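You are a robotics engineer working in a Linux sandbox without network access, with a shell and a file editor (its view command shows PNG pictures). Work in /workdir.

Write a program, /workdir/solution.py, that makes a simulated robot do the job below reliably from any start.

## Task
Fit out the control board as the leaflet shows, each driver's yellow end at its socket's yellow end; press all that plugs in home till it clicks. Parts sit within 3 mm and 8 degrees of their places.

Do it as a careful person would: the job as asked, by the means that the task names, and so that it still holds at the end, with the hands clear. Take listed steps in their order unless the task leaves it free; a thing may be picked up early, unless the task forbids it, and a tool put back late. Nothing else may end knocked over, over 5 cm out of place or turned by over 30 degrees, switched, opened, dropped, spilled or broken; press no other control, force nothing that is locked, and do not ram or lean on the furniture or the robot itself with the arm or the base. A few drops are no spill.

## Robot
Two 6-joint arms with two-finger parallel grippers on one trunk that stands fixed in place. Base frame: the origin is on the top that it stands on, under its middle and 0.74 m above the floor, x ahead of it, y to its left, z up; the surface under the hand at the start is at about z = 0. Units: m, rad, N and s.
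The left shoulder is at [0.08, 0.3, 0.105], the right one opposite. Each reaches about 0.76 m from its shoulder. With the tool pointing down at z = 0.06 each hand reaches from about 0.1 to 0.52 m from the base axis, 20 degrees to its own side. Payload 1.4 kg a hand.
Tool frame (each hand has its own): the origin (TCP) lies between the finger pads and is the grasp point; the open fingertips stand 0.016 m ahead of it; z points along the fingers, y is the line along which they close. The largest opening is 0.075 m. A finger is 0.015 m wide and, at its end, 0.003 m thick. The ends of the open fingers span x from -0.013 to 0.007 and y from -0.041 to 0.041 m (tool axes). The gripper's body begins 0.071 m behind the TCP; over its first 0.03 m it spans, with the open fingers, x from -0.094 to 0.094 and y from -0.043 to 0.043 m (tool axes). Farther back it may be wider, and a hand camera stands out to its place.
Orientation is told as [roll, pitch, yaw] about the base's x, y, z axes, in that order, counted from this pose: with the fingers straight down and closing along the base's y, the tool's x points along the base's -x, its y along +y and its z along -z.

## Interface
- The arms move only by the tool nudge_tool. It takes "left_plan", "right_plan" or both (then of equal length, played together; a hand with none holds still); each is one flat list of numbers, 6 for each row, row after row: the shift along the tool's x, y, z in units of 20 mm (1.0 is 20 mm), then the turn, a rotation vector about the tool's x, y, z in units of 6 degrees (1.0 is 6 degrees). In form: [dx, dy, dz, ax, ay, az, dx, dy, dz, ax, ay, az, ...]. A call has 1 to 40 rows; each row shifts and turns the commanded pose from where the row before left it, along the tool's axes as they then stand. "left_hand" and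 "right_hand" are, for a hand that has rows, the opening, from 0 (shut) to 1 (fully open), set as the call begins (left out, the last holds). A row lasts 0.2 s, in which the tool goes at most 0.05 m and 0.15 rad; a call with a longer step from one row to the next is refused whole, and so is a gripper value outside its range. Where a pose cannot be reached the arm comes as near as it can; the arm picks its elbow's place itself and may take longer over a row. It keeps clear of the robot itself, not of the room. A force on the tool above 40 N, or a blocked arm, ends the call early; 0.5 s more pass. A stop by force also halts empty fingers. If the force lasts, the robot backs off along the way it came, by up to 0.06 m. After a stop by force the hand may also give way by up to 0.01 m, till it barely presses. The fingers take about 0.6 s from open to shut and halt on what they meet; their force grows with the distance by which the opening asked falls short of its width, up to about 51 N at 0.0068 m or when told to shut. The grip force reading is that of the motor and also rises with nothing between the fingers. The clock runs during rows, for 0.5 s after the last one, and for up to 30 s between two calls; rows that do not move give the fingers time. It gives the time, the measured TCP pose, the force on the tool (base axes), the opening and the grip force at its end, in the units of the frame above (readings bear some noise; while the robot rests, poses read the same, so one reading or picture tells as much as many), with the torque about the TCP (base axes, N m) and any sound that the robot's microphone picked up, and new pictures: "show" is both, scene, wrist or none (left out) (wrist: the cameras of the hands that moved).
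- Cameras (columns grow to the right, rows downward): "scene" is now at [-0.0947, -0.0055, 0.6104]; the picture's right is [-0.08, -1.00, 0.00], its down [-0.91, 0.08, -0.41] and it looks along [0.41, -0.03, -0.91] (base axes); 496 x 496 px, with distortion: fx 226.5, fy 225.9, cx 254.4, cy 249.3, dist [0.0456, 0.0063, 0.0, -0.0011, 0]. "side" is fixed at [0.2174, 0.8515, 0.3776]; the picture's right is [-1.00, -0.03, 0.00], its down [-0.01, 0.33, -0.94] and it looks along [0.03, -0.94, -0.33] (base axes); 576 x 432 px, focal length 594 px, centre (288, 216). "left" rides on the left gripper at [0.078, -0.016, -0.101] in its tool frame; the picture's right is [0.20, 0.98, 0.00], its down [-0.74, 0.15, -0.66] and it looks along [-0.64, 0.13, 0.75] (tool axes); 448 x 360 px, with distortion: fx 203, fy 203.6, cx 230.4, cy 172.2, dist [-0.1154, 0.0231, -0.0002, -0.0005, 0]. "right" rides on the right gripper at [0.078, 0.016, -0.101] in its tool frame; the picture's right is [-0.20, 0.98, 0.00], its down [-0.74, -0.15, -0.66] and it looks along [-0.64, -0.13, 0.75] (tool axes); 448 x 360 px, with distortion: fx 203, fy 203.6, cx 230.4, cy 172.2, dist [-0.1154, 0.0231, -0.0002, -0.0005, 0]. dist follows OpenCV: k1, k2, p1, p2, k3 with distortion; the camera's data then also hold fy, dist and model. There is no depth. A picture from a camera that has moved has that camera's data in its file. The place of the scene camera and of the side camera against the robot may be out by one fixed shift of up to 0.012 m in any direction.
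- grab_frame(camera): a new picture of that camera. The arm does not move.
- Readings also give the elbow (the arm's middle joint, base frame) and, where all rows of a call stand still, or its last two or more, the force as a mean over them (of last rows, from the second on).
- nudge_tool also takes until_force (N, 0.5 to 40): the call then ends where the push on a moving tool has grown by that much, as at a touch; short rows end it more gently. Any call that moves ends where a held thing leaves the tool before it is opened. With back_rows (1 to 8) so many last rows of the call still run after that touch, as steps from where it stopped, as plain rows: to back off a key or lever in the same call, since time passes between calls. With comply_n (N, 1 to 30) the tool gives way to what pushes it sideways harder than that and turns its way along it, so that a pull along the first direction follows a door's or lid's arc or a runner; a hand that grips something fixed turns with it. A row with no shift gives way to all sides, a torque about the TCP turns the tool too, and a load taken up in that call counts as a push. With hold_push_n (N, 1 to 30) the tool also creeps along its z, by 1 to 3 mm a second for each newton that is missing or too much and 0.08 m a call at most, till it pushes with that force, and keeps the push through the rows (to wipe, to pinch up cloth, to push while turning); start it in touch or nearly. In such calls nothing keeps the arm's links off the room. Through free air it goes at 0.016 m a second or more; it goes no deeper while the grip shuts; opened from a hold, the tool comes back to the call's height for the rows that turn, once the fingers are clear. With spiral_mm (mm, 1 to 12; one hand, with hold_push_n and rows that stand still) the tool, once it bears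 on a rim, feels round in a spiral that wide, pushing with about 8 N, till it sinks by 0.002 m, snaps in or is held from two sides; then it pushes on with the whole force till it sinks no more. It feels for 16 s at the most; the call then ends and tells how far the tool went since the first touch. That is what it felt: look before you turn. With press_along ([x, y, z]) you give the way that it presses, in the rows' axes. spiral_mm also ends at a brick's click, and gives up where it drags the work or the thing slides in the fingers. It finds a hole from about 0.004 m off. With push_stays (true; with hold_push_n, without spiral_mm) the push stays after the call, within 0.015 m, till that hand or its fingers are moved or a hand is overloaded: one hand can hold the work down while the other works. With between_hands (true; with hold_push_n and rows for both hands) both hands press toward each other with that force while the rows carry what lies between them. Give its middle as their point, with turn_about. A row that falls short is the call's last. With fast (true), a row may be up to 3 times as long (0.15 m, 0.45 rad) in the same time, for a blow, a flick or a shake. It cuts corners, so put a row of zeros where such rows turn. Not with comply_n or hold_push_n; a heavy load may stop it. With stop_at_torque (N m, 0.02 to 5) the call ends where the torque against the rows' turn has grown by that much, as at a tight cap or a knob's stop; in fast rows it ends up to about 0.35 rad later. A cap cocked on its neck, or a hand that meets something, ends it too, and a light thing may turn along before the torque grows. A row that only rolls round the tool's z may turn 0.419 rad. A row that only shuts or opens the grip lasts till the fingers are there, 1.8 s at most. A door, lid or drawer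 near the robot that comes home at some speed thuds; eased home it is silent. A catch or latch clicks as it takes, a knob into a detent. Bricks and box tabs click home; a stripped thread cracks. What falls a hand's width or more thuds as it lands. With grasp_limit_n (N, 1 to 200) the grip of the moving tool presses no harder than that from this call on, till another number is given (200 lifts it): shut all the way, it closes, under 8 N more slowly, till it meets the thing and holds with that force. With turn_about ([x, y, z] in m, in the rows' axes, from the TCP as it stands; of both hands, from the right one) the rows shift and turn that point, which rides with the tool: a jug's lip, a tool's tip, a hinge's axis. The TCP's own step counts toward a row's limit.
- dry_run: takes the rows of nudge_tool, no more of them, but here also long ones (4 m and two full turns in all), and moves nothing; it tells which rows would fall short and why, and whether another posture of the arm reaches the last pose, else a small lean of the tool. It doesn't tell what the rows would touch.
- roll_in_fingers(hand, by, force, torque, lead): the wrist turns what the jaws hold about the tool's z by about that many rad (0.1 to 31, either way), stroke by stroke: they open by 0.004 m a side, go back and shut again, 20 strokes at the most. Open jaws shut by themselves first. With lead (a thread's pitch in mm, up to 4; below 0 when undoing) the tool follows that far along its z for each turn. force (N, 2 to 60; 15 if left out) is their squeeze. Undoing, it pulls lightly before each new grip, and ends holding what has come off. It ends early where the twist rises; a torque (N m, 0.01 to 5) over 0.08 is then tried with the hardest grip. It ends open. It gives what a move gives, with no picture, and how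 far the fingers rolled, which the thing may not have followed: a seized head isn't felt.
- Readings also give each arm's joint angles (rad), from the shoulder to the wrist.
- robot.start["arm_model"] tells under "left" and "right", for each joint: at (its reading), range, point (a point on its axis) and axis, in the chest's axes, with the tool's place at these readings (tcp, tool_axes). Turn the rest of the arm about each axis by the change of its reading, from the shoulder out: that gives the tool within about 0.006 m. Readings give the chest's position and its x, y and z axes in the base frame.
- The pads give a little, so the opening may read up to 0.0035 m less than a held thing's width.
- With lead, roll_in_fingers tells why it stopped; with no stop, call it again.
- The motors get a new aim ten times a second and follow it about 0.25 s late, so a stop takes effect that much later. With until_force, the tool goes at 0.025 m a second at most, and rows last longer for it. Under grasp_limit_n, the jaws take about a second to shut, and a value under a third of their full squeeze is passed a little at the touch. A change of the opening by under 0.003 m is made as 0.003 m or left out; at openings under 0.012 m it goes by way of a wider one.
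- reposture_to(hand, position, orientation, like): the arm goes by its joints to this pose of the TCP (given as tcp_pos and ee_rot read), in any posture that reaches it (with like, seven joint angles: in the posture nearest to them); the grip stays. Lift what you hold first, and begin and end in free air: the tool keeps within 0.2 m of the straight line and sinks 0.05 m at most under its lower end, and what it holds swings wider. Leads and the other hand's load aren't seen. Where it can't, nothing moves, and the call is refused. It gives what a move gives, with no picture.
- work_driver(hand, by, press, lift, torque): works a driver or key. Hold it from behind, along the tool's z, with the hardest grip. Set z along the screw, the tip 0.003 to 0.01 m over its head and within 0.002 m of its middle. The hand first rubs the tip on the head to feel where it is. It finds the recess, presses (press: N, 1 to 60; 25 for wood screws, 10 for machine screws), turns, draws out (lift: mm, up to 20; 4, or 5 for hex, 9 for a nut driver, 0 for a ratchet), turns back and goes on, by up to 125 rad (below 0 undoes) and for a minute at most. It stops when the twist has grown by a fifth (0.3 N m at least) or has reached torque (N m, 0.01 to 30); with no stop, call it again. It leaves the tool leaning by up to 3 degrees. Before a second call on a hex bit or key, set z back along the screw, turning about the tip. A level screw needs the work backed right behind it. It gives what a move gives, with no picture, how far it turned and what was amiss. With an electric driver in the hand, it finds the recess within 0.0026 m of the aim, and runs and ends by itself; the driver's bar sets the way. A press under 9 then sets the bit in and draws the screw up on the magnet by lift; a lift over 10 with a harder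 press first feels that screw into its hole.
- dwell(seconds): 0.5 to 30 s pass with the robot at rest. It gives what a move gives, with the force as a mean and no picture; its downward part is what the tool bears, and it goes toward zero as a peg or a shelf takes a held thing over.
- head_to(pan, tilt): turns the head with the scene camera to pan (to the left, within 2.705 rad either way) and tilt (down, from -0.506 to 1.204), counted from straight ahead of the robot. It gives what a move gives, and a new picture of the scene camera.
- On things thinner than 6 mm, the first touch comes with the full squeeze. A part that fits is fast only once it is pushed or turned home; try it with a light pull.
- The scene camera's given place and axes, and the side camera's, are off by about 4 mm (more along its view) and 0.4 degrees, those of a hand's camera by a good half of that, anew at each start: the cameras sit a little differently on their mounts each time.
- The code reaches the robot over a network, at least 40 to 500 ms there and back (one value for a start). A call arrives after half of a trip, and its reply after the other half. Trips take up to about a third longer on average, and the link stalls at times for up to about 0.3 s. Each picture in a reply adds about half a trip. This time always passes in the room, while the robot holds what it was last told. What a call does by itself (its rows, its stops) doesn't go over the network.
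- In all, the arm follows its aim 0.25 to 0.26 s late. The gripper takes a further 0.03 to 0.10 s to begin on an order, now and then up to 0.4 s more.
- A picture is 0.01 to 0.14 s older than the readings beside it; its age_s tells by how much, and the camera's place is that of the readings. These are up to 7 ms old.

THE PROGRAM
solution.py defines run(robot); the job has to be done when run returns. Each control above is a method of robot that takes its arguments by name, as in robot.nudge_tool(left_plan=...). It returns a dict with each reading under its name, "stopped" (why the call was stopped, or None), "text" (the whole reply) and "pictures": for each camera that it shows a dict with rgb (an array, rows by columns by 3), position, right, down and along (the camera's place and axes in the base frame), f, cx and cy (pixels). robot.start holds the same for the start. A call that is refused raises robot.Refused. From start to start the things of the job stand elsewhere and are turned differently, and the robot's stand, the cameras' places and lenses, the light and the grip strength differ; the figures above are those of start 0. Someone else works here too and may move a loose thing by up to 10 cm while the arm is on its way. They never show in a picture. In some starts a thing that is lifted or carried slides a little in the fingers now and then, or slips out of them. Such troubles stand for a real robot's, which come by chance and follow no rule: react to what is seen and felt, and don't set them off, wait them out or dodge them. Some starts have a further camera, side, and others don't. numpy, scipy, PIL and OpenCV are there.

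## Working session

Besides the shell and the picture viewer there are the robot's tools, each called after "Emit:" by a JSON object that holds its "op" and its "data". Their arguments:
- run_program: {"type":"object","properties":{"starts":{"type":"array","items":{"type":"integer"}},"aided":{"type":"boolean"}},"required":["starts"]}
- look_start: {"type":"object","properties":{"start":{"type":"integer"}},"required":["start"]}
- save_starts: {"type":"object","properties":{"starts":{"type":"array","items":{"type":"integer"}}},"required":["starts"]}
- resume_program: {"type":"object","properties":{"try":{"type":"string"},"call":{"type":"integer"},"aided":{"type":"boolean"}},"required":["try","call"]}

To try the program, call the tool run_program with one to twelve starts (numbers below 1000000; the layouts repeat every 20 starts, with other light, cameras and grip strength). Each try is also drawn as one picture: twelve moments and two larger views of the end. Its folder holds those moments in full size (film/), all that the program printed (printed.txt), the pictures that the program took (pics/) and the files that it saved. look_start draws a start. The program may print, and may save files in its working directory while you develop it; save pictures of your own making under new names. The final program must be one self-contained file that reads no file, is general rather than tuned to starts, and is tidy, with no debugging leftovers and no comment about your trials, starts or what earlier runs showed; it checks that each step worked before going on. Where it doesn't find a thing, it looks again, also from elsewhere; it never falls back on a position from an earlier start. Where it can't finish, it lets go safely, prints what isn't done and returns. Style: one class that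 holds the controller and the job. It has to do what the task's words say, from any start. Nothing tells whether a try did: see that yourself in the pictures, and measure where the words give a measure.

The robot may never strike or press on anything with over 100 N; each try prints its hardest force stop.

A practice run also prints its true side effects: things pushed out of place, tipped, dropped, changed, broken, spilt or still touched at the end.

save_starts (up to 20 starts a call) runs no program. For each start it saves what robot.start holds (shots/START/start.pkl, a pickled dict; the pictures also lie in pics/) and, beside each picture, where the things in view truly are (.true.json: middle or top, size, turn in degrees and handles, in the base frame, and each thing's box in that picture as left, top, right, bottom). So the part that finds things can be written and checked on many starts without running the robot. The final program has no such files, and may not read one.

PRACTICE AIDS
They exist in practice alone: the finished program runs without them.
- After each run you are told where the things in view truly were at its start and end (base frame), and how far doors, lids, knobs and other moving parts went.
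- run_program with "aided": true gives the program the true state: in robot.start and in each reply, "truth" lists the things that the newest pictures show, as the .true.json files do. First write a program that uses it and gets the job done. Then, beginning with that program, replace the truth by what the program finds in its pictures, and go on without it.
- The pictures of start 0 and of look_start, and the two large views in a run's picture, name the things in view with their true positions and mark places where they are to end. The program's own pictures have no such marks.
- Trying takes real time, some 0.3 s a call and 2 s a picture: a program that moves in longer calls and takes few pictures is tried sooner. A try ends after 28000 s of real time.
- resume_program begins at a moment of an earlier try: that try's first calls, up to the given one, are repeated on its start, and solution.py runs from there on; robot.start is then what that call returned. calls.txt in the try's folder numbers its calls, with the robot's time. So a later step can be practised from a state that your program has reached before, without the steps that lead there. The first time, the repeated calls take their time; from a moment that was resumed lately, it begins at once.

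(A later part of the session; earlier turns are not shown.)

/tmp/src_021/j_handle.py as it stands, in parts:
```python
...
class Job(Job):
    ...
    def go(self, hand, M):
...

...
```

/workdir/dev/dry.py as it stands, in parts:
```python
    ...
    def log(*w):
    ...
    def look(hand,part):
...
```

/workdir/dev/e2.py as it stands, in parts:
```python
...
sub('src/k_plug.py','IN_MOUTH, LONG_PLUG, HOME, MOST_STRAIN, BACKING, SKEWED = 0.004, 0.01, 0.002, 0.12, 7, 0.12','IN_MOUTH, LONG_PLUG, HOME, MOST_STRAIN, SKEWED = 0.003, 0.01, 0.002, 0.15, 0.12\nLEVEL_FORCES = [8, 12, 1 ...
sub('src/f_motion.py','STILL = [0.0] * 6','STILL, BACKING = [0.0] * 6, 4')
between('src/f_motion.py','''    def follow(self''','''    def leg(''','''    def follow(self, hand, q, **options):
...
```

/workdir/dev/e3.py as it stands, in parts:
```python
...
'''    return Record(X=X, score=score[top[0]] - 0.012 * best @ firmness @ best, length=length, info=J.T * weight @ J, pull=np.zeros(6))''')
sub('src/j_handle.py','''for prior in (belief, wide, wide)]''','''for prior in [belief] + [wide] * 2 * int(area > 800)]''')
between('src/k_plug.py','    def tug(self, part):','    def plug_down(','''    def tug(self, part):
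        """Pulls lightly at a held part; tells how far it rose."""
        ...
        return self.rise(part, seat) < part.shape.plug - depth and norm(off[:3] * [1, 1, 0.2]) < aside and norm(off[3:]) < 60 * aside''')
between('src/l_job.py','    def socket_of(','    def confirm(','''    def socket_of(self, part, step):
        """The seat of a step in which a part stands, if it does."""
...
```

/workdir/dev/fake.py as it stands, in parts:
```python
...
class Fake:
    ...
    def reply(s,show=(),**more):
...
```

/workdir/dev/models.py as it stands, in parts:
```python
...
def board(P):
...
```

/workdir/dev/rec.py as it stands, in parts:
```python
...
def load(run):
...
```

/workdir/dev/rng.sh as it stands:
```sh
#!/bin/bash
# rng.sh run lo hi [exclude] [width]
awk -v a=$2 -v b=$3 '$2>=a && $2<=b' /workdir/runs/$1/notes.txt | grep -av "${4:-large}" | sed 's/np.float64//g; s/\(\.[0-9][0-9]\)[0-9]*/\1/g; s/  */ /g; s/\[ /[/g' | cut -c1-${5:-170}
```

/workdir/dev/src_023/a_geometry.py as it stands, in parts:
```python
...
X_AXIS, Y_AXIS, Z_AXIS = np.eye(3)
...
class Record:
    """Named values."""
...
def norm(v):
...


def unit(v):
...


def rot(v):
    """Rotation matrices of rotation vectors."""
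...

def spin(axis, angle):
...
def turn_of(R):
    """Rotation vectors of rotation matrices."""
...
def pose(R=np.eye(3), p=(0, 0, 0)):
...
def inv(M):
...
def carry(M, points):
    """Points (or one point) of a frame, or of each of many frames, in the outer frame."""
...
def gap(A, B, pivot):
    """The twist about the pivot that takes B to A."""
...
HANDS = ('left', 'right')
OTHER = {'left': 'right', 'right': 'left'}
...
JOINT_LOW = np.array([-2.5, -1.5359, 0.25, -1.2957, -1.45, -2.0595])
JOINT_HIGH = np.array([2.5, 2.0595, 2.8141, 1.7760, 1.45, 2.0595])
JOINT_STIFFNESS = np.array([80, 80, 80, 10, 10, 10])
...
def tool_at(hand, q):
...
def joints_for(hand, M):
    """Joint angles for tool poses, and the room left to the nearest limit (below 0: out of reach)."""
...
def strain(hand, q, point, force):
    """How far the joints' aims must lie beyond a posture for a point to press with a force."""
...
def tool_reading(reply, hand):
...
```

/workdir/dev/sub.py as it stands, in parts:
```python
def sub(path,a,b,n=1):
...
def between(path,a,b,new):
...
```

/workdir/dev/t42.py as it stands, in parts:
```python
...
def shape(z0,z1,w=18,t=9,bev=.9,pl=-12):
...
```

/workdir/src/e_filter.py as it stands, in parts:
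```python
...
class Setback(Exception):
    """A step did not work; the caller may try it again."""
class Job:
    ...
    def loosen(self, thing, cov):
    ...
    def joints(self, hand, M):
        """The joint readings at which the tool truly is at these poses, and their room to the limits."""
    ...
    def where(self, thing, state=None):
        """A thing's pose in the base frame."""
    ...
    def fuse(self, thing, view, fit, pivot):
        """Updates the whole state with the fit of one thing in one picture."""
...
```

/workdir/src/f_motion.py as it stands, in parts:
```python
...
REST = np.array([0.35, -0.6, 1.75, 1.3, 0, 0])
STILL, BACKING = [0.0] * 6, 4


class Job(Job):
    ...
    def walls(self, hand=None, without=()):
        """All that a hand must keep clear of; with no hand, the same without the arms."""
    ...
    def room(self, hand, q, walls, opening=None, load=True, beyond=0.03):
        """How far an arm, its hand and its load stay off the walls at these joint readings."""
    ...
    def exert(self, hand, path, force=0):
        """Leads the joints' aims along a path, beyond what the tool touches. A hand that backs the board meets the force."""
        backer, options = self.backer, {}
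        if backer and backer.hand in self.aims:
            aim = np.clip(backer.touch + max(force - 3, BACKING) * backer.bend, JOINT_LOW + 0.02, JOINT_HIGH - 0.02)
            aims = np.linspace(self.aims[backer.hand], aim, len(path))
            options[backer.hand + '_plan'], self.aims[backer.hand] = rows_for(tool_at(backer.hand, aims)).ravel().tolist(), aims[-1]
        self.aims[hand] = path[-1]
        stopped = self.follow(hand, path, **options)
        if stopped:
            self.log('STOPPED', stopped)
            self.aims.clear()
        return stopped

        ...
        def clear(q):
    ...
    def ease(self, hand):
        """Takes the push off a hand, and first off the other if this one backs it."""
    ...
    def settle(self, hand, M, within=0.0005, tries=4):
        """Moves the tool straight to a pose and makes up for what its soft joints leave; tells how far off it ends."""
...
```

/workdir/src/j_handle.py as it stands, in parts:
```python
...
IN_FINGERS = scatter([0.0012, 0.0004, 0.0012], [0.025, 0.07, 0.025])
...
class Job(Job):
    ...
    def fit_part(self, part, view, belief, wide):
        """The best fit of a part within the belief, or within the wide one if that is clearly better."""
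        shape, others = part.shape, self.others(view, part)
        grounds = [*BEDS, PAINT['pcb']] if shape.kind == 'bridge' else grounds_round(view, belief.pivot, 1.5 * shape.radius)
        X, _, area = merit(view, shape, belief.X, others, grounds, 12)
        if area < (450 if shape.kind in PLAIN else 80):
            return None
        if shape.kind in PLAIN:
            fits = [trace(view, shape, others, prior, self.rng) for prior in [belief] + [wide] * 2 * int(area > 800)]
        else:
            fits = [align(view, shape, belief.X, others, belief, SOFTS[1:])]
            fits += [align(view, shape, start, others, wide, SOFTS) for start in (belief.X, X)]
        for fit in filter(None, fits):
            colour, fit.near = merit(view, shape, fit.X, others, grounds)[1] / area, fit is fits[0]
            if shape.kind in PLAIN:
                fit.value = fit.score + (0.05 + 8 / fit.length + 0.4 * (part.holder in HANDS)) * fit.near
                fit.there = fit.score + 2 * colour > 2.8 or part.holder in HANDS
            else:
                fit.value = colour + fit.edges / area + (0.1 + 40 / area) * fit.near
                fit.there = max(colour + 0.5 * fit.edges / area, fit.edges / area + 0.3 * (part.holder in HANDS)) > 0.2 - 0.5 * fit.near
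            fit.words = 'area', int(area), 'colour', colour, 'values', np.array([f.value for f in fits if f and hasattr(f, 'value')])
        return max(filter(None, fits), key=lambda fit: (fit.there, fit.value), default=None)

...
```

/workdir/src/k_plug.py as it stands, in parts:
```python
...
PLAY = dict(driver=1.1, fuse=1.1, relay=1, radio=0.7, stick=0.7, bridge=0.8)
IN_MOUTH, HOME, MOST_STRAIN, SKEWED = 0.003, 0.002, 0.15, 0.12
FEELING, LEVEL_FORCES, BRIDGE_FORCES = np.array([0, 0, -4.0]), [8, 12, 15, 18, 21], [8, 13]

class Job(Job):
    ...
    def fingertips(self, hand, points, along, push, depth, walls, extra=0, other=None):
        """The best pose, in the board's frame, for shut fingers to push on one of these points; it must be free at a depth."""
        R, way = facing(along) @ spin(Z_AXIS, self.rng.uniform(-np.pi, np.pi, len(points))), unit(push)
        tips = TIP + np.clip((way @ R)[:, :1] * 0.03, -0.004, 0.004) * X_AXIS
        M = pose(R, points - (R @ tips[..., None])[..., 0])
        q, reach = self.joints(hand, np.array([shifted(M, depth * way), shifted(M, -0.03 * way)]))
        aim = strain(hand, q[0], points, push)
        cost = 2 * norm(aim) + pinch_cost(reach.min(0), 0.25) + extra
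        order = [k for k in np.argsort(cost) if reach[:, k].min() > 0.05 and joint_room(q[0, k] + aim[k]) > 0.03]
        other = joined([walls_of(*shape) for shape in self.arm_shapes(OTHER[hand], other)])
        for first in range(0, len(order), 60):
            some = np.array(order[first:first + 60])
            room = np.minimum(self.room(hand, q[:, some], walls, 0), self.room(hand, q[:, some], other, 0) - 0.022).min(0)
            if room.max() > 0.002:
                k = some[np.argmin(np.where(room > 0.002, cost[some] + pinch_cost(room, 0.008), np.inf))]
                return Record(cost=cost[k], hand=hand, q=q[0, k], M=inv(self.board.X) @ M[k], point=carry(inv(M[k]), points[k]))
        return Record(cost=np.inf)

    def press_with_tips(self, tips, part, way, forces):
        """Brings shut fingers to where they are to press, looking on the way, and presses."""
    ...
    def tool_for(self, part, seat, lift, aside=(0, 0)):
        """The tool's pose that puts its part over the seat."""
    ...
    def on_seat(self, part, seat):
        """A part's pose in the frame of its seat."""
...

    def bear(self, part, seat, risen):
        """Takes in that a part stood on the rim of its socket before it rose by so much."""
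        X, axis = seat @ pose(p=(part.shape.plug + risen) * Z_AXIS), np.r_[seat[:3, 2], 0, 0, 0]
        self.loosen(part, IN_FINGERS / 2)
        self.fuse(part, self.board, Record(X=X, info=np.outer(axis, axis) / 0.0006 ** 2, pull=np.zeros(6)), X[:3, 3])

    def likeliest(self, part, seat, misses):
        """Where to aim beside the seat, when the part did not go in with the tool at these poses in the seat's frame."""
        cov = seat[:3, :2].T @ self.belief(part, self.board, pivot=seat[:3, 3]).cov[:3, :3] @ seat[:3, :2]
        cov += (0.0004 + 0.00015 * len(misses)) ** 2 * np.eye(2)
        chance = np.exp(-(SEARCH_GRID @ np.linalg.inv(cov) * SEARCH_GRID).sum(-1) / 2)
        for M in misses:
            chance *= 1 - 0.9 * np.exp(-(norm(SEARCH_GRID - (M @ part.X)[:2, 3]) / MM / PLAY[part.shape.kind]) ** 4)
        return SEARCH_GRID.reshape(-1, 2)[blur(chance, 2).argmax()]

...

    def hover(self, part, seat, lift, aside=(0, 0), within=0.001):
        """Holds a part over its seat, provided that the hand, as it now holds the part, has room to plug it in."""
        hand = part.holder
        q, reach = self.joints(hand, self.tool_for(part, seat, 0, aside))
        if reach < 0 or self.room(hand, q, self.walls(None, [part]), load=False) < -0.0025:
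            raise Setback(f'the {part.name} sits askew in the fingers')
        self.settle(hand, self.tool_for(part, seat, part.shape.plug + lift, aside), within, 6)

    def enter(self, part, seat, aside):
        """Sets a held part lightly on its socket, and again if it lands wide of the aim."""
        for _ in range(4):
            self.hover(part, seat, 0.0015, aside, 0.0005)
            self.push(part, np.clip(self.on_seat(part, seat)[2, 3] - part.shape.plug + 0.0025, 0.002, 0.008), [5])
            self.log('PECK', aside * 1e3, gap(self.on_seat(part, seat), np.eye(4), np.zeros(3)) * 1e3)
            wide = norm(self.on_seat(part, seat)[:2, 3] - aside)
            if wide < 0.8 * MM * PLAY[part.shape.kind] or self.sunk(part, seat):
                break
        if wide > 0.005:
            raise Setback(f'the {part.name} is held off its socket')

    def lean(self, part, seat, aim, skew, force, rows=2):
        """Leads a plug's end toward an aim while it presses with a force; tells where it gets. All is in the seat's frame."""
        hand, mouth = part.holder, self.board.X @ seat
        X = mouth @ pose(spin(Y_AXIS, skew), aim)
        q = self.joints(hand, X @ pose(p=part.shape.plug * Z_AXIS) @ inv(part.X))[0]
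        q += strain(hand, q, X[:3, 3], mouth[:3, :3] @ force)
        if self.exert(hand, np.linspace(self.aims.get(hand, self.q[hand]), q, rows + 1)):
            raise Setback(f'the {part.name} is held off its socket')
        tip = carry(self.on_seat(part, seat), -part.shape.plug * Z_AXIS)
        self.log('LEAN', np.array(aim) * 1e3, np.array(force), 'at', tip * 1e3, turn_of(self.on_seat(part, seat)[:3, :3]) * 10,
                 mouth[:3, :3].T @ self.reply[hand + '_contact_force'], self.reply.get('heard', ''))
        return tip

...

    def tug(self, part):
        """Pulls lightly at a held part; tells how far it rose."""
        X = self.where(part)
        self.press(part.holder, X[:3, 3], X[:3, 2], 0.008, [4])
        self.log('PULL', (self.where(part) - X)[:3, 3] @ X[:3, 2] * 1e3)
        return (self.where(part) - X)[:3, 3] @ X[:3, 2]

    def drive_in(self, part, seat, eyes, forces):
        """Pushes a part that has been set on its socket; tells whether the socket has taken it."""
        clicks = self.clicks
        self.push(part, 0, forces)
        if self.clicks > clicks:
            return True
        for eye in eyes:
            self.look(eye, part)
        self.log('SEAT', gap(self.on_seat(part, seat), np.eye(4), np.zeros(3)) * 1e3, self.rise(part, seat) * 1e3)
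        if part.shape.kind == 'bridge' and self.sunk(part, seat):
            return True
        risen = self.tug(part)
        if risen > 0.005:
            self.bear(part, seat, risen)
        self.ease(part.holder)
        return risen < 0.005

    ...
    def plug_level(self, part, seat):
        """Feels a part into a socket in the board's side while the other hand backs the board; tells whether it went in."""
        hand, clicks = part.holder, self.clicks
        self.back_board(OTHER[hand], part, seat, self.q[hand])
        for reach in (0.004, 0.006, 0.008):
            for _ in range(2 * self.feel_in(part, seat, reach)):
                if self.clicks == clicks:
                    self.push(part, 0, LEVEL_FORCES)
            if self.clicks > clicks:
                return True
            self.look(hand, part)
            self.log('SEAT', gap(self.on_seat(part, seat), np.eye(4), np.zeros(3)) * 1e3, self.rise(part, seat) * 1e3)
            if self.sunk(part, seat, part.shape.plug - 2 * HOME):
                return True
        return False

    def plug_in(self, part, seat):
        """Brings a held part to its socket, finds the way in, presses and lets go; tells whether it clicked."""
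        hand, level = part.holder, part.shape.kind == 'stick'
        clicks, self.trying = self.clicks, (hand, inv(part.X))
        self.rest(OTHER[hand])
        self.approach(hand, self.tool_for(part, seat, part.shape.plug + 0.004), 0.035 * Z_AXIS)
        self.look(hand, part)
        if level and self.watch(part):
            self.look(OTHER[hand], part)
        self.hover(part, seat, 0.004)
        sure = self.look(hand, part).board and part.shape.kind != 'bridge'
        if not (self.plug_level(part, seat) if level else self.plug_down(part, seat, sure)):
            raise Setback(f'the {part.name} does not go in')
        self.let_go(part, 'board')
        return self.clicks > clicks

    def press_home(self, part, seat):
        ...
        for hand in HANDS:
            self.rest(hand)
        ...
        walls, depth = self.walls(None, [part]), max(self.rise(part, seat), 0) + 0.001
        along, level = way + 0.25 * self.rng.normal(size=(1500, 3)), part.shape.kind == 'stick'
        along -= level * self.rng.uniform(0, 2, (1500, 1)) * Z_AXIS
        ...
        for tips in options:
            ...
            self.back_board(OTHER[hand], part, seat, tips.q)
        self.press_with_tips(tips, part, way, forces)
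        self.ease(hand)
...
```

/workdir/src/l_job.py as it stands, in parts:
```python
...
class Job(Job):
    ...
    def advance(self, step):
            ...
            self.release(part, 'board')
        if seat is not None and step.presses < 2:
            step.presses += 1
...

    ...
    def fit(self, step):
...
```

View /workdir/v/looks.png

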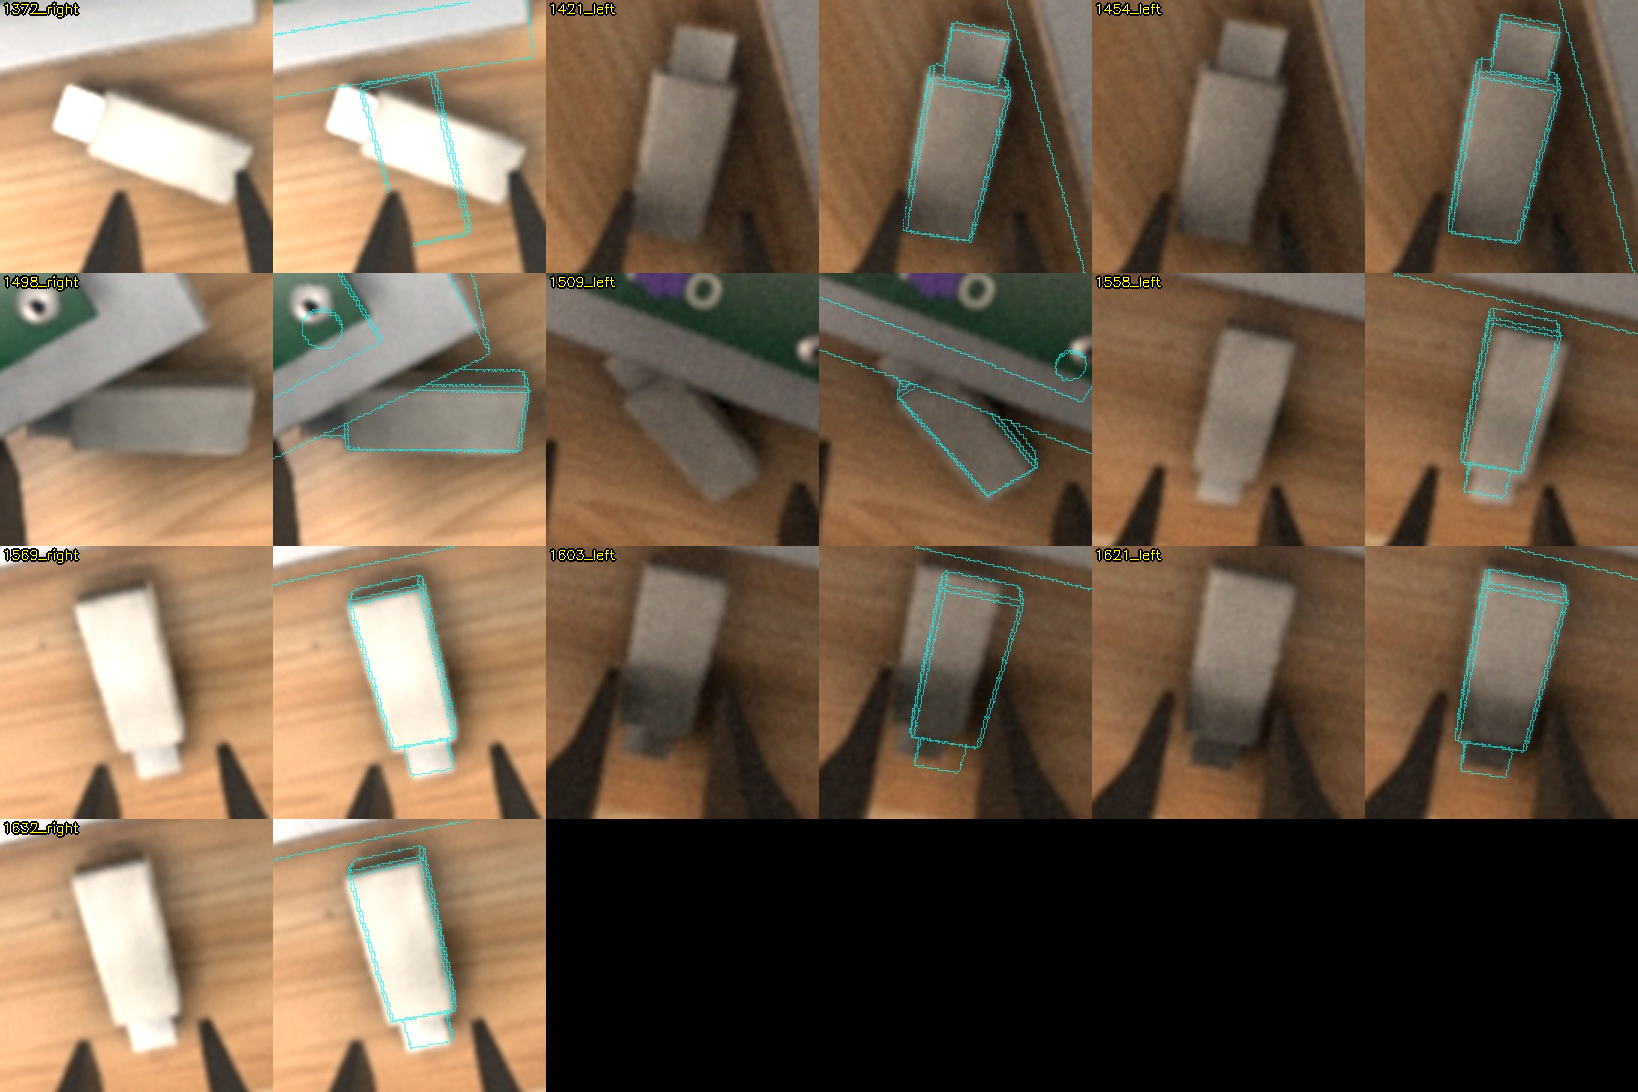

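```bash
cd /workdir/dev; python3 t82.py 025; cat t83.py; sed -n 120,204p ../src/a_geometry.py
```

```text
80 
  hold right
    felt True 0.71 -3.03 8.56: 8(6/7) 12(8/11) 15(8/12)* END
83 
  hold left
    felt True -0.73 5.97 7.98: 8(7/6) 12(10/8) 15(13/13) 18(15/14) 21(18/16) 8(7/3) 12(11/10) 15(16/11) 18(16/13) 21(2/2) rise 5.94
    felt True -1.45 6.23 8.52: 8(8/2) 12(11/1) 15(13/1) 18(13/2) 8(9/2) 12(13/2) 15(13/3) 18(14/3) rise -20.02
    felt True 11.8 -4.09 -17.48: 8(8/4) 12(9/4) 15(14/5) 18(14/5) 8(8/5) 12(11/5) 15(14/4) 18(16/5) 21(16/7) rise -45.67
  hold left
  hold left
    felt True -0.21 -4.04 4.58: 8(7/3) 12(11/12)* END
84 
  hold left
    felt True -0.88 4.79 8.11: 8(7/6) 12(11/10)* END
85 
  hold right
  hold right
    felt True 0.53 1.01 7.87: 8(6/8) 12(10/11)* END
86 
90 
  hold right
    felt True -0.75 -2.2 5.72: 8(8/7) 12(9/11)* END
91 
  hold right
    felt True 0.52 -1.63 7.82: 8(7/6) 12(9/8) 15(11/12) 18(13/15) 21(1/1) 8(8/1) 12(10/1) 15(11/2) 18(13/4) 21(4/0) rise -5.3 END
  hold right
  hold right 8(9/7) 12(13/10) 15(15/11) 18(16/17) 21(21/19) END
92 
  hold left
  hold left
  hold left
  hold left
  hold left
  hold left
  hold left
  hold left
  hold left
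95 
  hold right
    felt True 0.3 -1.98 6.9: 8(8/7) 12(8/5) 15(11/9)* END
97 
  hold right
    felt True 0.89 4.09 6.49: 8(8/6) 12(10/10) 15(14/13) 18(16/17) 21(17/19) 8(10/7) 12(13/12) 15(15/15) 18(17/18) 21(20/22) rise 1.95 END
  hold left 8(7/7) 12(11/12) 15(15/14) 18(17/18) 21(2/1) END
  hold left
    felt True -1. 0.81 8.92: 8(8/6) 12(11/11) 15(11/17) 18(16/14) 21(6/2) 8(9/0) 12(9/2) 15(9/2) rise 2.67 END
98 
  hold right
    felt True -0.65 -0.02 8.97: 8(5/8) 12(7/10) 15(10/14) 18(13/16)* END
99 
  hold left
    felt True -1.5 0.85 8.01: 8(8/5) 12(8/8)* END
from rec import *
from l_job import *
import glob
rows=[]
for run in sorted(glob.glob('/workdir/runs/025*')):
    L=load(run.split('/')[-1]); C={}
    for k,(n,kw,r) in enumerate(L):
        if k==0: C={h:tool_reading(r,h) for h in HANDS}
        if n!='nudge_tool': continue
        for h in HANDS:
            for row in np.reshape(kw.get(h+'_plan',[]),(-1,6)):
                C[h]=C[h]@pose(spin(unit(row[3:]+1e-12),norm(row[3:])*np.radians(6)),row[:3]*.02)
        d={h:norm((C[h]-tool_reading(L[k-1][2] if r['stopped'] else r,h))[:3,3]) for h in HANDS}
        if r['stopped'] and 'blocked' in r['stopped'] or max(d.values())>.085 and 'left_plan' in kw and 'right_plan' in kw: print(run[-2:],k,{h:round(v,3) for h,v in d.items()},(r['stopped'] or '')[:70])
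        if r['stopped'] or 'short' in r['text']: C={h:tool_reading(r,h) for h in HANDS}
HANDS = ('left', 'right')
OTHER = {'left': 'right', 'right': 'left'}
SIDE = {'left': 1, 'right': -1}
SHOULDER, UPPER_ARM, FOREARM, WRIST = 0.02, 0.264, 0.25224, 0.074
TOOL = np.array([0.044, 0, 0.1663])
JOINT_AXES = np.array([Z_AXIS, Y_AXIS, Y_AXIS, Y_AXIS, X_AXIS, Z_AXIS])
LINKS = np.array([SHOULDER * X_AXIS, UPPER_ARM * Z_AXIS, FOREARM * Z_AXIS, WRIST * Z_AXIS, 0 * Z_AXIS, TOOL])
LINK_MASSES = np.array([0, 1.3, 0.9, 0.45, 0.35, 0.7])
JOINT_LOW = np.array([-2.5, -1.5359, 0.25, -1.2957, -1.45, -2.0595])
JOINT_HIGH = np.array([2.5, 2.0595, 2.8141, 1.7760, 1.45, 2.0595])
JOINT_STIFFNESS = np.array([80, 80, 80, 10, 10, 10])
FULL_OPENING = 0.075


def arm_base(hand):
    return np.array([0.06, 0.3 * SIDE[hand], 0.105])


def link_frames(hand, q):
    """The frames at the six joints, each turned with its link, and last that of the tool."""
    turns, M, frames = pose(rot(q[..., None] * JOINT_AXES)), pose(p=arm_base(hand)), []
    for k, link in enumerate(pose(p=LINKS)):
        frames.append(M @ turns[..., k, :, :])
        M = frames[-1] @ link
    return np.stack(frames + [M], -3)


def tool_at(hand, q):
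    return link_frames(hand, q)[..., -1, :, :]


def joints_for(hand, M):
    """Joint angles for tool poses, and the room left to the nearest limit (below 0: out of reach)."""
    R = M[..., :3, :3]
    wrist, z = M[..., :3, 3] - R @ TOOL - arm_base(hand), R[..., 2]
    swing = np.arctan2(wrist[..., 1], wrist[..., 0])
    c, s = np.cos(swing), np.sin(swing)
    pitch = np.arctan2(-c * z[..., 0] - s * z[..., 1], -z[..., 2]) + np.pi
    yaw = np.arcsin(np.clip(s * z[..., 0] - c * z[..., 1], -1, 1))
    axis = np.stack([c * np.cos(pitch), s * np.cos(pitch), -np.sin(pitch)], -1)
    roll = -np.arctan2((axis * R[..., 1]).sum(-1), (axis * R[..., 0]).sum(-1))
    out = norm(wrist[..., :2]) - SHOULDER - WRIST * np.sin(pitch)
    up = wrist[..., 2] - WRIST * np.cos(pitch)
    stretch = (out ** 2 + up ** 2 - UPPER_ARM ** 2 - FOREARM ** 2) / (2 * UPPER_ARM * FOREARM)
    elbow = np.arccos(np.clip(stretch, -1, 1))
    lift = np.arctan2(out, up) - np.arctan2(FOREARM * np.sin(elbow), UPPER_ARM + FOREARM * np.cos(elbow))
    q = np.stack([swing, lift, elbow, pitch - lift - elbow, yaw, roll], -1)
    return q, joint_room(q) - np.maximum(stretch - 1, 0)


def gravity_torques(hand, q):
    frames = link_frames(hand, q)
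    joints = frames[..., :6, :3, 3]
    centres = joints + (frames[..., :6, :3, :3] @ (LINKS / 2)[..., None])[..., 0]
    moment = np.cumsum((centres * LINK_MASSES[:, None])[..., ::-1, :], -2)[..., ::-1, :]
    lever = moment - joints * np.cumsum(LINK_MASSES[::-1])[::-1, None]
    axes = (frames[..., :6, :3, :3] @ JOINT_AXES[..., None])[..., 0]
    return 9.81 * (axes[..., 1] * lever[..., 0] - axes[..., 0] * lever[..., 1])


def strain(hand, q, point, force):
    """How far the joints' aims must lie beyond a posture for a point to press with a force."""
    frames = link_frames(hand, q)[..., :6, :3, :]
    axes = (frames[..., :3] @ JOINT_AXES[..., None])[..., 0]
    return np.cross(axes, point[..., None, :] - frames[..., 3]) @ force / JOINT_STIFFNESS


def joint_room(q):
    return np.minimum(q - JOINT_LOW, JOINT_HIGH - q).min(-1)


def rows_for(path):
    """The plan of nudge_tool that leads along tool poses."""
    steps = inv(path[:-1]) @ path[1:]
    return np.c_[steps[:, :3, 3] / 0.02, turn_of(steps[:, :3, :3]) / np.radians(6)]


def tool_reading(reply, hand):
    roll, pitch, yaw = reply[hand + '_ee_rot']
    return pose(spin(Z_AXIS, yaw) @ spin(Y_AXIS, pitch) @ spin(X_AXIS, roll) @ DOWN, reply[hand + '_tcp_pos'])


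def camera_reading(picture):
    u, _, vt = np.linalg.svd(np.array([picture['right'], picture['down'], picture['along']]).T)
    return pose(u @ vt, picture['position'])
```

```bash
cd /workdir/dev; cat > t85.py <<'E'
from rec import *
from l_job import *
import glob
rows=[]
for run in sorted(glob.glob('/workdir/runs/02[45]*')):
    L=load(run.split('/')[-1]); C={}
    for k,(n,kw,r) in enumerate(L):
        if k==0: C={h:tool_reading(r,h) for h in HANDS}
        if n!='nudge_tool': continue
        st=r['stopped'] or ''; import re
        row=int(re.search(r'row (\d+)',st).group(1)) if 'row' in st else 99
        for h in HANDS:
            for x in np.reshape(kw.get(h+'_plan',[]),(-1,6))[:row]:
                C[h]=C[h]@pose(spin(unit(x[3:]+1e-12),norm(x[3:])*np.radians(6)),x[:3]*.02)
        for h in HANDS:
            M=tool_reading(L[k-1][2] if st else r,h); d=norm((C[h]-M)[:3,3]); dq=joints_for(h,C[h])[0]-joints_for(h,M)[0]
            blocked='blocked' in st and h in st
            if h+'_plan' in kw and (blocked or d>.095 and not st): rows.append((d,run[-10:],k,h,dq,norm(turn_of((inv(M)@C[h])[:3,:3])),'BLOCKED' if blocked else '', len(kw[h+'_plan'])//6,row))
        if st or 'short' in r['text']: C={h:tool_reading(r,h) for h in HANDS}
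for x in sorted(rows,key=lambda x:x[0]): print('%.3f'%x[0],*x[1:5],'%.2f'%x[5],*x[6:])
E
python3 t85.py | tail -70; ./rng.sh 025_start91 1128 1200 'large\|settle' 190 | tail -30
```

```text
0.095 25_start90 159 right [ 0.01  0.13  0.07  0.12 -0.08  0.01] 0.32  5 99
0.096 24_start72 303 left [-0.06  0.01  0.04  0.29  0.14  0.  ] 0.37  6 99
0.096 25_start97 1195 right [ 0.05 -0.04  0.05  0.25 -0.24  0.1 ] 0.42  4 99
0.096 24_start77 341 left [ 0.1  -0.01 -0.02 -0.08 -0.3   0.  ] 0.34  5 99
0.097 25_start97 1189 right [ 0.05 -0.04  0.05  0.25 -0.25  0.1 ] 0.42  4 99
0.097 25_start97 1194 left [ 0.1   0.01 -0.02 -0.09 -0.32 -0.01] 0.35  4 99
0.098 25_start83 1046 left [-0.05  0.02  0.04  0.38  0.1  -0.04] 0.48  5 99
0.098 25_start97 1239 right [-0.05 -0.07 -0.03 -0.24  0.32 -0.09] 0.44  4 99
0.098 24_start77 345 left [ 0.09 -0.01 -0.03 -0.07 -0.31 -0.01] 0.35  5 99
0.099 25_start91 1095 left [-0.05 -0.02 -0.06 -0.25  0.2  -0.  ] 0.39  5 99
0.100 24_start48 237 right [ 0.03 -0.01 -0.05 -0.31 -0.14  0.  ] 0.39  6 99
0.100 25_start83 1117 right [-0.08 -0.02 -0.04 -0.21  0.24  0.01] 0.39  5 99
0.100 25_start97 1362 left [-0.09  0.01  0.03  0.24  0.19 -0.01] 0.36 BLOCKED 4 4
0.102 25_start83 1045 right [-0.08 -0.01 -0.06 -0.19  0.28  0.01] 0.39  5 99
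0.103 24_start48 240 right [ 0.03 -0.02 -0.04 -0.32 -0.14  0.  ] 0.41  6 99
0.103 25_start97 1189 left [ 0.1   0.01 -0.02 -0.09 -0.34 -0.01] 0.38  4 99
0.107 25_start97 1240 left [-0.08  0.01  0.04  0.26  0.21  0.03] 0.39  4 99
0.108 25_start83 1051 right [-0.08 -0.01 -0.05 -0.21  0.29  0.01] 0.42  5 99
0.109 25_start97 1240 right [-0.05 -0.07 -0.03 -0.27  0.37 -0.1 ] 0.49  4 99
0.110 25_start86 335 right [-0.    0.12  0.09  0.17  0.02  0.  ] 0.38  5 99
0.110 25_start91 1101 left [-0.05 -0.01 -0.07 -0.28  0.23  0.03] 0.46 BLOCKED 5 5
0.111 25_start86 1404 left [-0.07  0.11  0.11  0.07  0.15  0.03] 0.35  2 99
0.111 25_start97 1195 left [ 0.11  0.01 -0.03 -0.1  -0.36 -0.01] 0.41  4 99
0.115 24_start72 304 left [-0.07  0.02  0.04  0.35  0.17  0.01] 0.46  6 99
0.116 25_start91 1096 left [-0.06 -0.03 -0.06 -0.29  0.23 -0.  ] 0.46 BLOCKED 5 5
0.119 25_start83 1046 right [-0.09 -0.01 -0.06 -0.22  0.32  0.01] 0.46  5 99
0.126 25_start83 1052 right [-0.09 -0.01 -0.06 -0.24  0.34  0.01] 0.49 BLOCKED 5 5
0.127 25_start97 1241 left [-0.09  0.01  0.05  0.32  0.25  0.04] 0.47 BLOCKED 4 4
0.378 25_start92 1817 left [ 1.57 -0.8   0.17  0.06  0.23 -1.  ] 2.54  19 99
0.378 25_start92 1816 left [ 1.57 -0.8   0.15  0.07  0.23 -1.01] 2.55  21 99
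1911 1135 blocked left [5.67 -11.31 12.7 -48.3 -35.14 -28.03]
1914 1136 press left 8 0 [-2.4 -0.3 -0.23 -3.4 7.47 -1.8 ] [0.5 -6.7 0.1]
1915 1137 press left 12 0 [-2.08 -1.3 -0.42 -5.2 7.71 -0.55] [0.5 -9.7 -0.8]
1917 1138 press left 15 0 [-1.66 -1.7 -0.32 -5.6 4.76 -0.58] [0.2 -11.2 -0.4]
1918 1139 press left 18 0 [-1.05 -1.9 0.38 -5.87 2.81 -0.6 ] [2.7 -16.4 0.2]
1920 1140 press left 21 0 [0.41 -2.6 0.78 -6.67 -3.1 1.34] [0.9 -18.6 -1.2]
1924 1143 END memory stick True True [-4.52 -1.64 -5.52 -54.15 11.49 25.99]
1925 1144 STEP fan bridge
1925 1144 PLAN fan bridge 0.79 ['right'] [0.79]
1934 1148 part bridge None right near True area 11467 colour 1.32 values [1.38] miss [-1.18 -1.91 1.38 8.32 7.28 1.54] odds -3.95
1934 1148 grasp right reach 0.35 room 21.44
1940 1153 part bridge None right near True area 15026 colour 1.33 values [1.34] miss [-0.02 -1.27 1.35 3.25 4.3 0.57] odds -7.25
1940 1153 grasp right reach 0.35 room 21.3
1945 1158 part bridge None right near True area 14529 colour 1.34 values [1.36] miss [-0.35 -0.58 0.88 0.62 0.66 -0.02] odds -8.03
1945 1158 grasp right reach 0.36 room 21.28
1952 1163 shut right 45.4 46.0 54.9 [-0.08 -0.64 -1.39]
1954 1165 part bridge right right near True area 21365 colour 1.23 values [1.14] miss [0.23 -0.12 0.47 -8.85 5.45 -9.28] odds -3.13
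1954 1165 PLAN fan bridge 0.53 ['right'] [0.53]
1960 1167 part bridge right right near True area 21264 colour 1.35 values [1.38] miss [0.02 -0.01 0.03 0.47 0.12 1.14] odds -8.32
1965 1171 part bridge right right near True area 21255 colour 1.3 values [1.36] miss [0.01 0.01 -0.12 1.32 -0.13 0.17] odds -8.96
1971 1173 part bridge right left near True area 4228 colour 1.56 values [1.64] miss [0.94 0.68 0.4 -2.78 4.28 -2.64] odds -5.81
1980 1180 press right 5 [0.79 0.3 -0.26] [-2.23 -0.2 -8.45 -12.55 20.14 3.61] 
1981 1181 PECK [0. 0.] [2.05 -0.24 4.34 13.38 -21.22 4.8 ]
1984 1182 press right 8 [-0.5 0.09 4. ] [-0.57 -0.4 -2.7 -6.92 2.47 1.4 ] 
1985 1183 press right 13 [-0.85 0.24 8.24] [-2.27 -1.12 -5.72 -12.47 15.04 2.01] 
1987 1185 part bridge right right wide True area 21178 colour 1.28 values [1.15 1.29 1.29] miss [0.05 0.54 -0.3 -31.09 2.93 9.56] odds 1.37
1990 1186 part bridge right left wide True area 5016 colour 1.34 values [1.2 1.39] miss [-0.22 0.98 0.58 -10.71 -26.65 20.8 ] odds 26.83
1990 1186 SEAT [0.93 -0.14 0.59 25.06 5.93 7.84] 1.81
1994 1189 part bridge board right near True area 14575 colour 1.24 values [1.49] miss [-0.78 0.22 -0.86 1.72 2.58 10.81] odds -4.12
1994 1189 END fan bridge False True [1.31 0.19 0.8 9.03 5.4 2.82]
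```

```bash
cd /workdir/dev; cat > e4.py <<'E'
from sub import *
K='src/k_plug.py'; J='src/j_handle.py'; F='src/f_motion.py'; L='src/l_job.py'
sub(J,"fit.there = fit.score + 2 * colour > 2.8 or part.holder in HANDS","fit.there = fit.score + 2 * max(colour, 0) > 2.1 or part.holder in HANDS")
sub(K,"self.room(hand, q[:, some], walls, 0), self.room(hand, q[:, some], other, 0) - 0.022)","self.room(hand, q[:, some], walls, 0, False), self.room(hand, q[:, some], other, 0, False) - 0.022)")
sub(F,"""STILL, BACKING = [0.0] * 6, 4
""",'''STILL, BACKING, LEVEL_STRAIN = [0.0] * 6, 4, 0.1


def bent(hand, q, bend):
    """Aims that lie beyond a posture by a bend, or by as much of it as the arm takes without halting."""
    far = norm((tool_at(hand, q + bend) - tool_at(hand, q))[:3, 3])
    return np.clip(q + bend / max(1, far / LEVEL_STRAIN), JOINT_LOW + 0.02, JOINT_HIGH - 0.02)
''')
sub(F,"aim = np.clip(backer.touch + max(force - 3, BACKING) * backer.bend, JOINT_LOW + 0.02, JOINT_HIGH - 0.02)","aim = bent(backer.hand, backer.touch, max(force - 3, BACKING) * backer.bend)")
sub(F,"            self.aims.clear()\n","            self.aims = {pressing: self.q[pressing] for pressing in self.aims}\n")
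sub(K,"FEELING, LEVEL_FORCES, BRIDGE_FORCES = np.array([0, 0, -4.0]), [8, 12, 15, 18, 21], [8, 13]",
"""FEELING, BRIDGE_FORCES = np.array([0, 0, -4.0]), [8, 13]
# Pitch, yaw and force with which a level plug is rocked home.
ROCKING = [(0, 0, 8), (0, 0, 12), (0, 0, 15), (0.1, 0, 17), (-0.1, 0, 17), (0, 0.07, 18), (0, -0.07, 18),
           (0.16, 0, 19), (-0.16, 0, 19), (0, 0, 19)]""")
between(K,"    def bear(","    def likeliest(",'''    def touched(self, part, seat, height, axes):
        """Takes in that a part is felt to stand at a height over its seat, as far as these of the seat's axes go."""
        X, ways = seat @ pose(p=height * Z_AXIS), np.pad(seat[:3, axes], ((0, 3), (0, 0))) / 0.0006
        self.loosen(part, IN_FINGERS / 2)
        self.fuse(part, self.board, Record(X=X, info=ways @ ways.T, pull=np.zeros(6)), carry(X, -part.shape.plug * Z_AXIS))

''')
sub(K,"            self.bear(part, seat, risen)\n","            self.touched(part, seat, part.shape.plug + risen, [2])\n")
between(K,"    def hover(","    def enter(",'''    def elbow_room(self, part, seat, lift, aside=(0, 0)):
        """The room that a hand has when it holds its part over a seat."""
        q, reach = self.joints(part.holder, self.tool_for(part, seat, lift, aside))
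        return self.room(part.holder, q, self.walls(None, [part]), load=False) - (reach < 0)

    def hover(self, part, seat, lift, aside=(0, 0), within=0.001):
        """Holds a part over its seat, provided that the hand, as it now holds the part, has room to plug it in."""
        if self.elbow_room(part, seat, 0, aside) < -0.0025:
            raise Setback(f'the {part.name} sits askew in the fingers')
        self.settle(part.holder, self.tool_for(part, seat, part.shape.plug + lift, aside), within, 6)

''')
between(K,"    def lean(","    def tug(",'''    def tip_of(self, part, seat):
        """Where a plug's end is, in the frame of its socket's mouth."""
        return carry(self.on_seat(part, seat), -part.shape.plug * Z_AXIS)

    def lean(self, part, seat, aim, turn, force, rows=3):
        """Leads a plug's end toward an aim while it presses with a force; tells where it gets. All is in the seat's frame."""
        hand, mouth = part.holder, self.board.X @ seat
        X = mouth @ pose(rot(turn), aim)
        q = self.joints(hand, X @ pose(p=part.shape.plug * Z_AXIS) @ inv(part.X))[0]
        q = bent(hand, q, strain(hand, q, X[:3, 3], mouth[:3, :3] @ force))
        if self.exert(hand, np.r_[np.linspace(self.aims.get(hand, self.q[hand]), q, rows + 1), [q] * (rows // 6 * 2)].reshape(-1, 6), -force[2]):
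            raise Setback(f'the {part.name} is held off its socket')
        self.log('LEAN', np.array(aim) * 1e3, turn * 10, np.array(force), 'at', self.tip_of(part, seat) * 1e3, turn_of(self.on_seat(part, seat)[:3, :3]) * 10,
                 mouth[:3, :3].T @ self.reply[hand + '_contact_force'], norm(np.array(self.reply[OTHER[hand] + '_contact_force'])), self.reply.get('heard', ''))
        return self.tip_of(part, seat)

    def stroke(self, part, seat, reach, side):
        """Strokes one edge of a level plug up and down its wall; tells the aim at which the socket has caught it, or None."""
        hand, aim, skew = part.holder, -0.0025 * side * X_AXIS, side * SKEWED
        self.settle(hand, self.tool_for(part, seat @ pose(rot(skew), aim), part.shape.plug + 0.003), 0.001, 6)
        lag = 0.002 + 3 * strain(hand, self.q[hand], (self.board.X @ seat)[:3, 3], Z_AXIS) ** 2 @ JOINT_STIFFNESS
        self.log('FEEL', 'lag', lag * 1e3, 'up', (self.board.X @ seat)[2, 1], 'side', side)
        first = tip = self.lean(part, seat, aim, skew, FEELING, 5)
        for way in (1, -1, 1):
            aim[1] = tip[1]
            while way * tip[1] < reach or tip[2] < first[2] - 0.0007 and way * tip[1] < reach + 0.002:
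                aim[1] += way * lag / 4
                tip = self.lean(part, seat, aim, skew, FEELING)
                if way * (aim - tip)[1] > lag or tip[2] < first[2] - 0.003:
                    return tip * [1, 1, 0] + way * lag / 2 * Y_AXIS
        return None

    def feel_in(self, part, seat, reach):
        """Lets the socket catch one edge of a level plug, draws the rest in sideways and straightens it; tells whether it could."""
        side = max((1, -1), key=lambda side: self.elbow_room(part, seat @ pose(rot(side * SKEWED)), part.shape.plug - IN_MOUTH))
        aim = self.stroke(part, seat, reach, side)
        if aim is None:
            return False
        for k, force in enumerate((1, 1.5, 2, 2.5)):
            tip = self.lean(part, seat, aim - 0.002 * (k % 2) * Y_AXIS, side * SKEWED, FEELING + side * force * X_AXIS)
            aim[0] = tip[0]
            if side * tip[0] > reach:
                break
        tip = self.lean(part, seat, tip * [1, 1, 0], 0 * SKEWED, 1.5 * FEELING + side * X_AXIS, 5)
        self.log('FELT', True, gap(self.on_seat(part, seat), np.eye(4), np.zeros(3)) * 1e3)
        return norm(tip[:2]) < reach + 0.005 and tip[2] > -0.018

    def rock_in(self, part, seat):
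        """Presses and rocks a level plug that has been felt into its socket, till it clicks or slips off."""
        clicks, before = self.clicks, (self.state.copy(), self.cov.copy(), [thing.X for thing in self.things])
        self.touched(part, seat, self.on_seat(part, seat)[2, 3], [0, 1])
        self.log('TOUCHED', gap(self.on_seat(part, seat), np.eye(4), np.zeros(3)) * 1e3)
        tip = first = self.tip_of(part, seat)
        for pitch, yaw, force in ROCKING:
            tip = self.lean(part, seat, tip * Z_AXIS, np.array([pitch, yaw, 0]), -force * Z_AXIS, 6)
            if self.clicks > clicks or norm((tip - first) * [1, 1, 0.4]) > 0.007:
                break

''')
sub(K,"clicks, before = self.clicks, (self.state.copy(), self.cov.copy(), [thing.X for thing in self.things])","clicks = self.clicks")
sub(K,"IN_MOUTH, HOME, MOST_STRAIN, SKEWED = 0.003, 0.002, 0.15, 0.12","IN_MOUTH, HOME, MOST_STRAIN, SKEWED = 0.003, 0.002, 0.15, 0.12 * Y_AXIS")
between(K,"        for reach in (0.004, 0.006, 0.008):","    def plug_in(",'''        for reach in (0.004, 0.006, 0.008):
            if self.feel_in(part, seat, reach) and self.clicks == clicks:
                self.rock_in(part, seat)
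            self.ease(hand)
            if self.clicks > clicks:
                return True
            self.loosen(part, IN_FINGERS)
            self.settle(hand, self.where(part) @ pose(p=(part.shape.plug + 0.005 - self.on_seat(part, seat)[2, 3]) * Z_AXIS) @ inv(part.X), 0.002)
            self.look(hand, part)
            self.hover(part, seat, 0.004)
        return False

''')
between(K,"        along, level = way","        self.press_with_tips(tips, part, way, forces)",'''        along = way + 0.25 * self.rng.normal(size=(1500, 3))
        forces = BRIDGE_FORCES if part.shape.kind == 'bridge' else [12, 18, 22, 26]
        options = [self.fingertips(hand, np.tile(top, (1500, 1)), along, forces[-2] * way, depth, walls) for hand in HANDS]
        tips = min(options, key=lambda tips: tips.cost)
        if not np.isfinite(tips.cost):
            raise Setback(f'no hand can press on the {part.name}')
        hand = tips.hand
''')
sub(L,"if seat is not None and step.presses < 2:","if seat is not None and step.presses < 2 and step.shape.kind != 'stick':")
E
python3 e4.py; sed -n 1,60p ../src/a_geometry.py; cat dry.py
```

```text
"""Fits out the control board with two arms.

Everything is found by matching drawn models against the pictures. One Kalman filter holds the places of all
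things and the errors of both arms. A part that lies the wrong way for its socket is passed from hand to hand
till one hand can plug it in. Models are written in mm; all else is in m, rad and N.
"""
from contextlib import suppress

import cv2
import numpy as np

F32 = np.float32
MM = 1e-3
X_AXIS, Y_AXIS, Z_AXIS = np.eye(3)
SKEW = -np.cross(np.eye(3)[:, None], np.eye(3)).reshape(3, 9)
DOWN = np.diag([-1.0, 1.0, -1.0])


class Record:
    """Named values."""

    def __init__(self, **values):
        vars(self).update(values)


# ---------------------------------------------------------------- poses

def norm(v):
    return np.linalg.norm(v, axis=-1)


def unit(v):
    return np.asarray(v, float) / norm(v)[..., None]


def rot(v):
    """Rotation matrices of rotation vectors."""
    v = np.asarray(v, float)
    angle = norm(v)[..., None, None] + 1e-12
    cross = (v @ SKEW).reshape(v.shape + (3,))
    return np.eye(3) + np.sin(angle) / angle * cross + (1 - np.cos(angle)) / angle ** 2 * (cross @ cross)


def spin(axis, angle):
    return rot(np.multiply.outer(angle, axis))


def turn_of(R):
    """Rotation vectors of rotation matrices."""
    vectors = [cv2.Rodrigues(r)[0] for r in np.reshape(R, (-1, 3, 3))]
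    return np.reshape(vectors, R.shape[:-1])


def facing(d):
    """A rotation whose z axis is d."""
    d = unit(d)
    x = unit(np.cross(np.where(abs(d[..., 1:2]) < 0.9, Y_AXIS, X_AXIS), d))
    return np.stack([x, np.cross(d, x), d], -1)


"""Planning-only run: true poses, no pictures, presses always click."""
from fake import *
import importlib,time,traceback,runpy
if os.environ.get('BUILT'): globals().update(runpy.run_path(os.environ['BUILT']))
else: from l_job import *
cv2.setNumThreads(1)
def dry(n,seed=0,verbose=False):
    f=Fake(n,seed); j=Job(); j.setup(f); j.rng=np.random.default_rng(seed); j.state[:54]=f.j.state[:54]; f.picture=lambda name:None; out=[]
    def log(*w):
        if w[0]=='SETBACK':
            out.append('X(%s)'%str(w[1])[4:34])
            if not isinstance(w[1],Setback): traceback.print_exc()
        if w[0]=='PLAN': out.append(''.join(h[0] for h in w[3]).upper()+('%.0f'%w[2] if w[2]>6 else ''))
        if verbose: print(*w)
    j.log=log; T={t.name:t for t in f.j.things}; j.place(j.board,T['control board'].X,0)
    j.balance('scene',f.st['pictures']['scene']); j.find_leaflet(j.view_of('scene',f.st['pictures']['scene']))
    for h in HANDS: j.view_of(h,f.st['pictures'][h])
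    for t in f.j.things:
        if t.name=='parts board': j.place(j.trays['left' if t.X[1,3]>j.board.X[1,3] else 'right'],t.X,0)
    free=[t for t in f.j.things if hasattr(t.shape,'kind') and getattr(t.shape,'plug',None)]; twin={}
    for p in j.parts:
        t=[t for t in free if t.shape.kind==p.shape.kind and t.shape.colour==p.shape.colour]
        if t: free.remove(t[0]); twin[id(p)]=t[0]
    def find(shape):
        for p in j.parts:
            if p.X is None and id(p) in twin:
                t=twin[id(p)]; X=f.j.where(t); t.X,t.holder=X,None; j.lay(p,X); t.X=p.X
        if not any(p.shape is shape and p.X is not None and p.holder is None for p in j.parts): raise Setback('not in the truth')
    def look(hand,part):
        j.nudge(hand); t=twin[id(part)]
        if part.holder in HANDS and t.holder==part.holder: part.X=t.X.copy()
        return Record(board=True,part=True)
    def push(part,travel,forces):
        j.slide(part.holder,shifted(j.tool(part.holder),-j.where(part)[:3,2]*(travel if forces[-1]<6 else part.shape.plug-.001)))
        j.clicks+=forces[-1]>6 and part.shape.kind!='bridge'
    j.find_parts,j.look,j.push,j.press,j.snap,j.sight_board=find,look,push,lambda *a:None,lambda h:None,lambda v:True
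    j.feel_in=lambda part,seat,reach:j.hover(part,seat,0) or True
    j.first_look=lambda:True; j.fence_in(0); fit=j.fit
    def fit2(step):
        if step.part is None: out.append('|'+step.name.split()[0][:4]); fit(step)
    j.fit=fit2; t0=time.process_time()
    import io,contextlib
    with contextlib.redirect_stdout(sys.stdout if verbose else io.StringIO()): j.work()
    print(n,'undone',[s.name for s in j.steps if s.part is None],'sim %d cpu %d'%(f.t,time.process_time()-t0),' '.join(out)[:900],flush=True)
if __name__=='__main__':
    for n in sys.argv[1:]: dry(int(n)%20,int(n)//20,bool(os.environ.get('V')))
```

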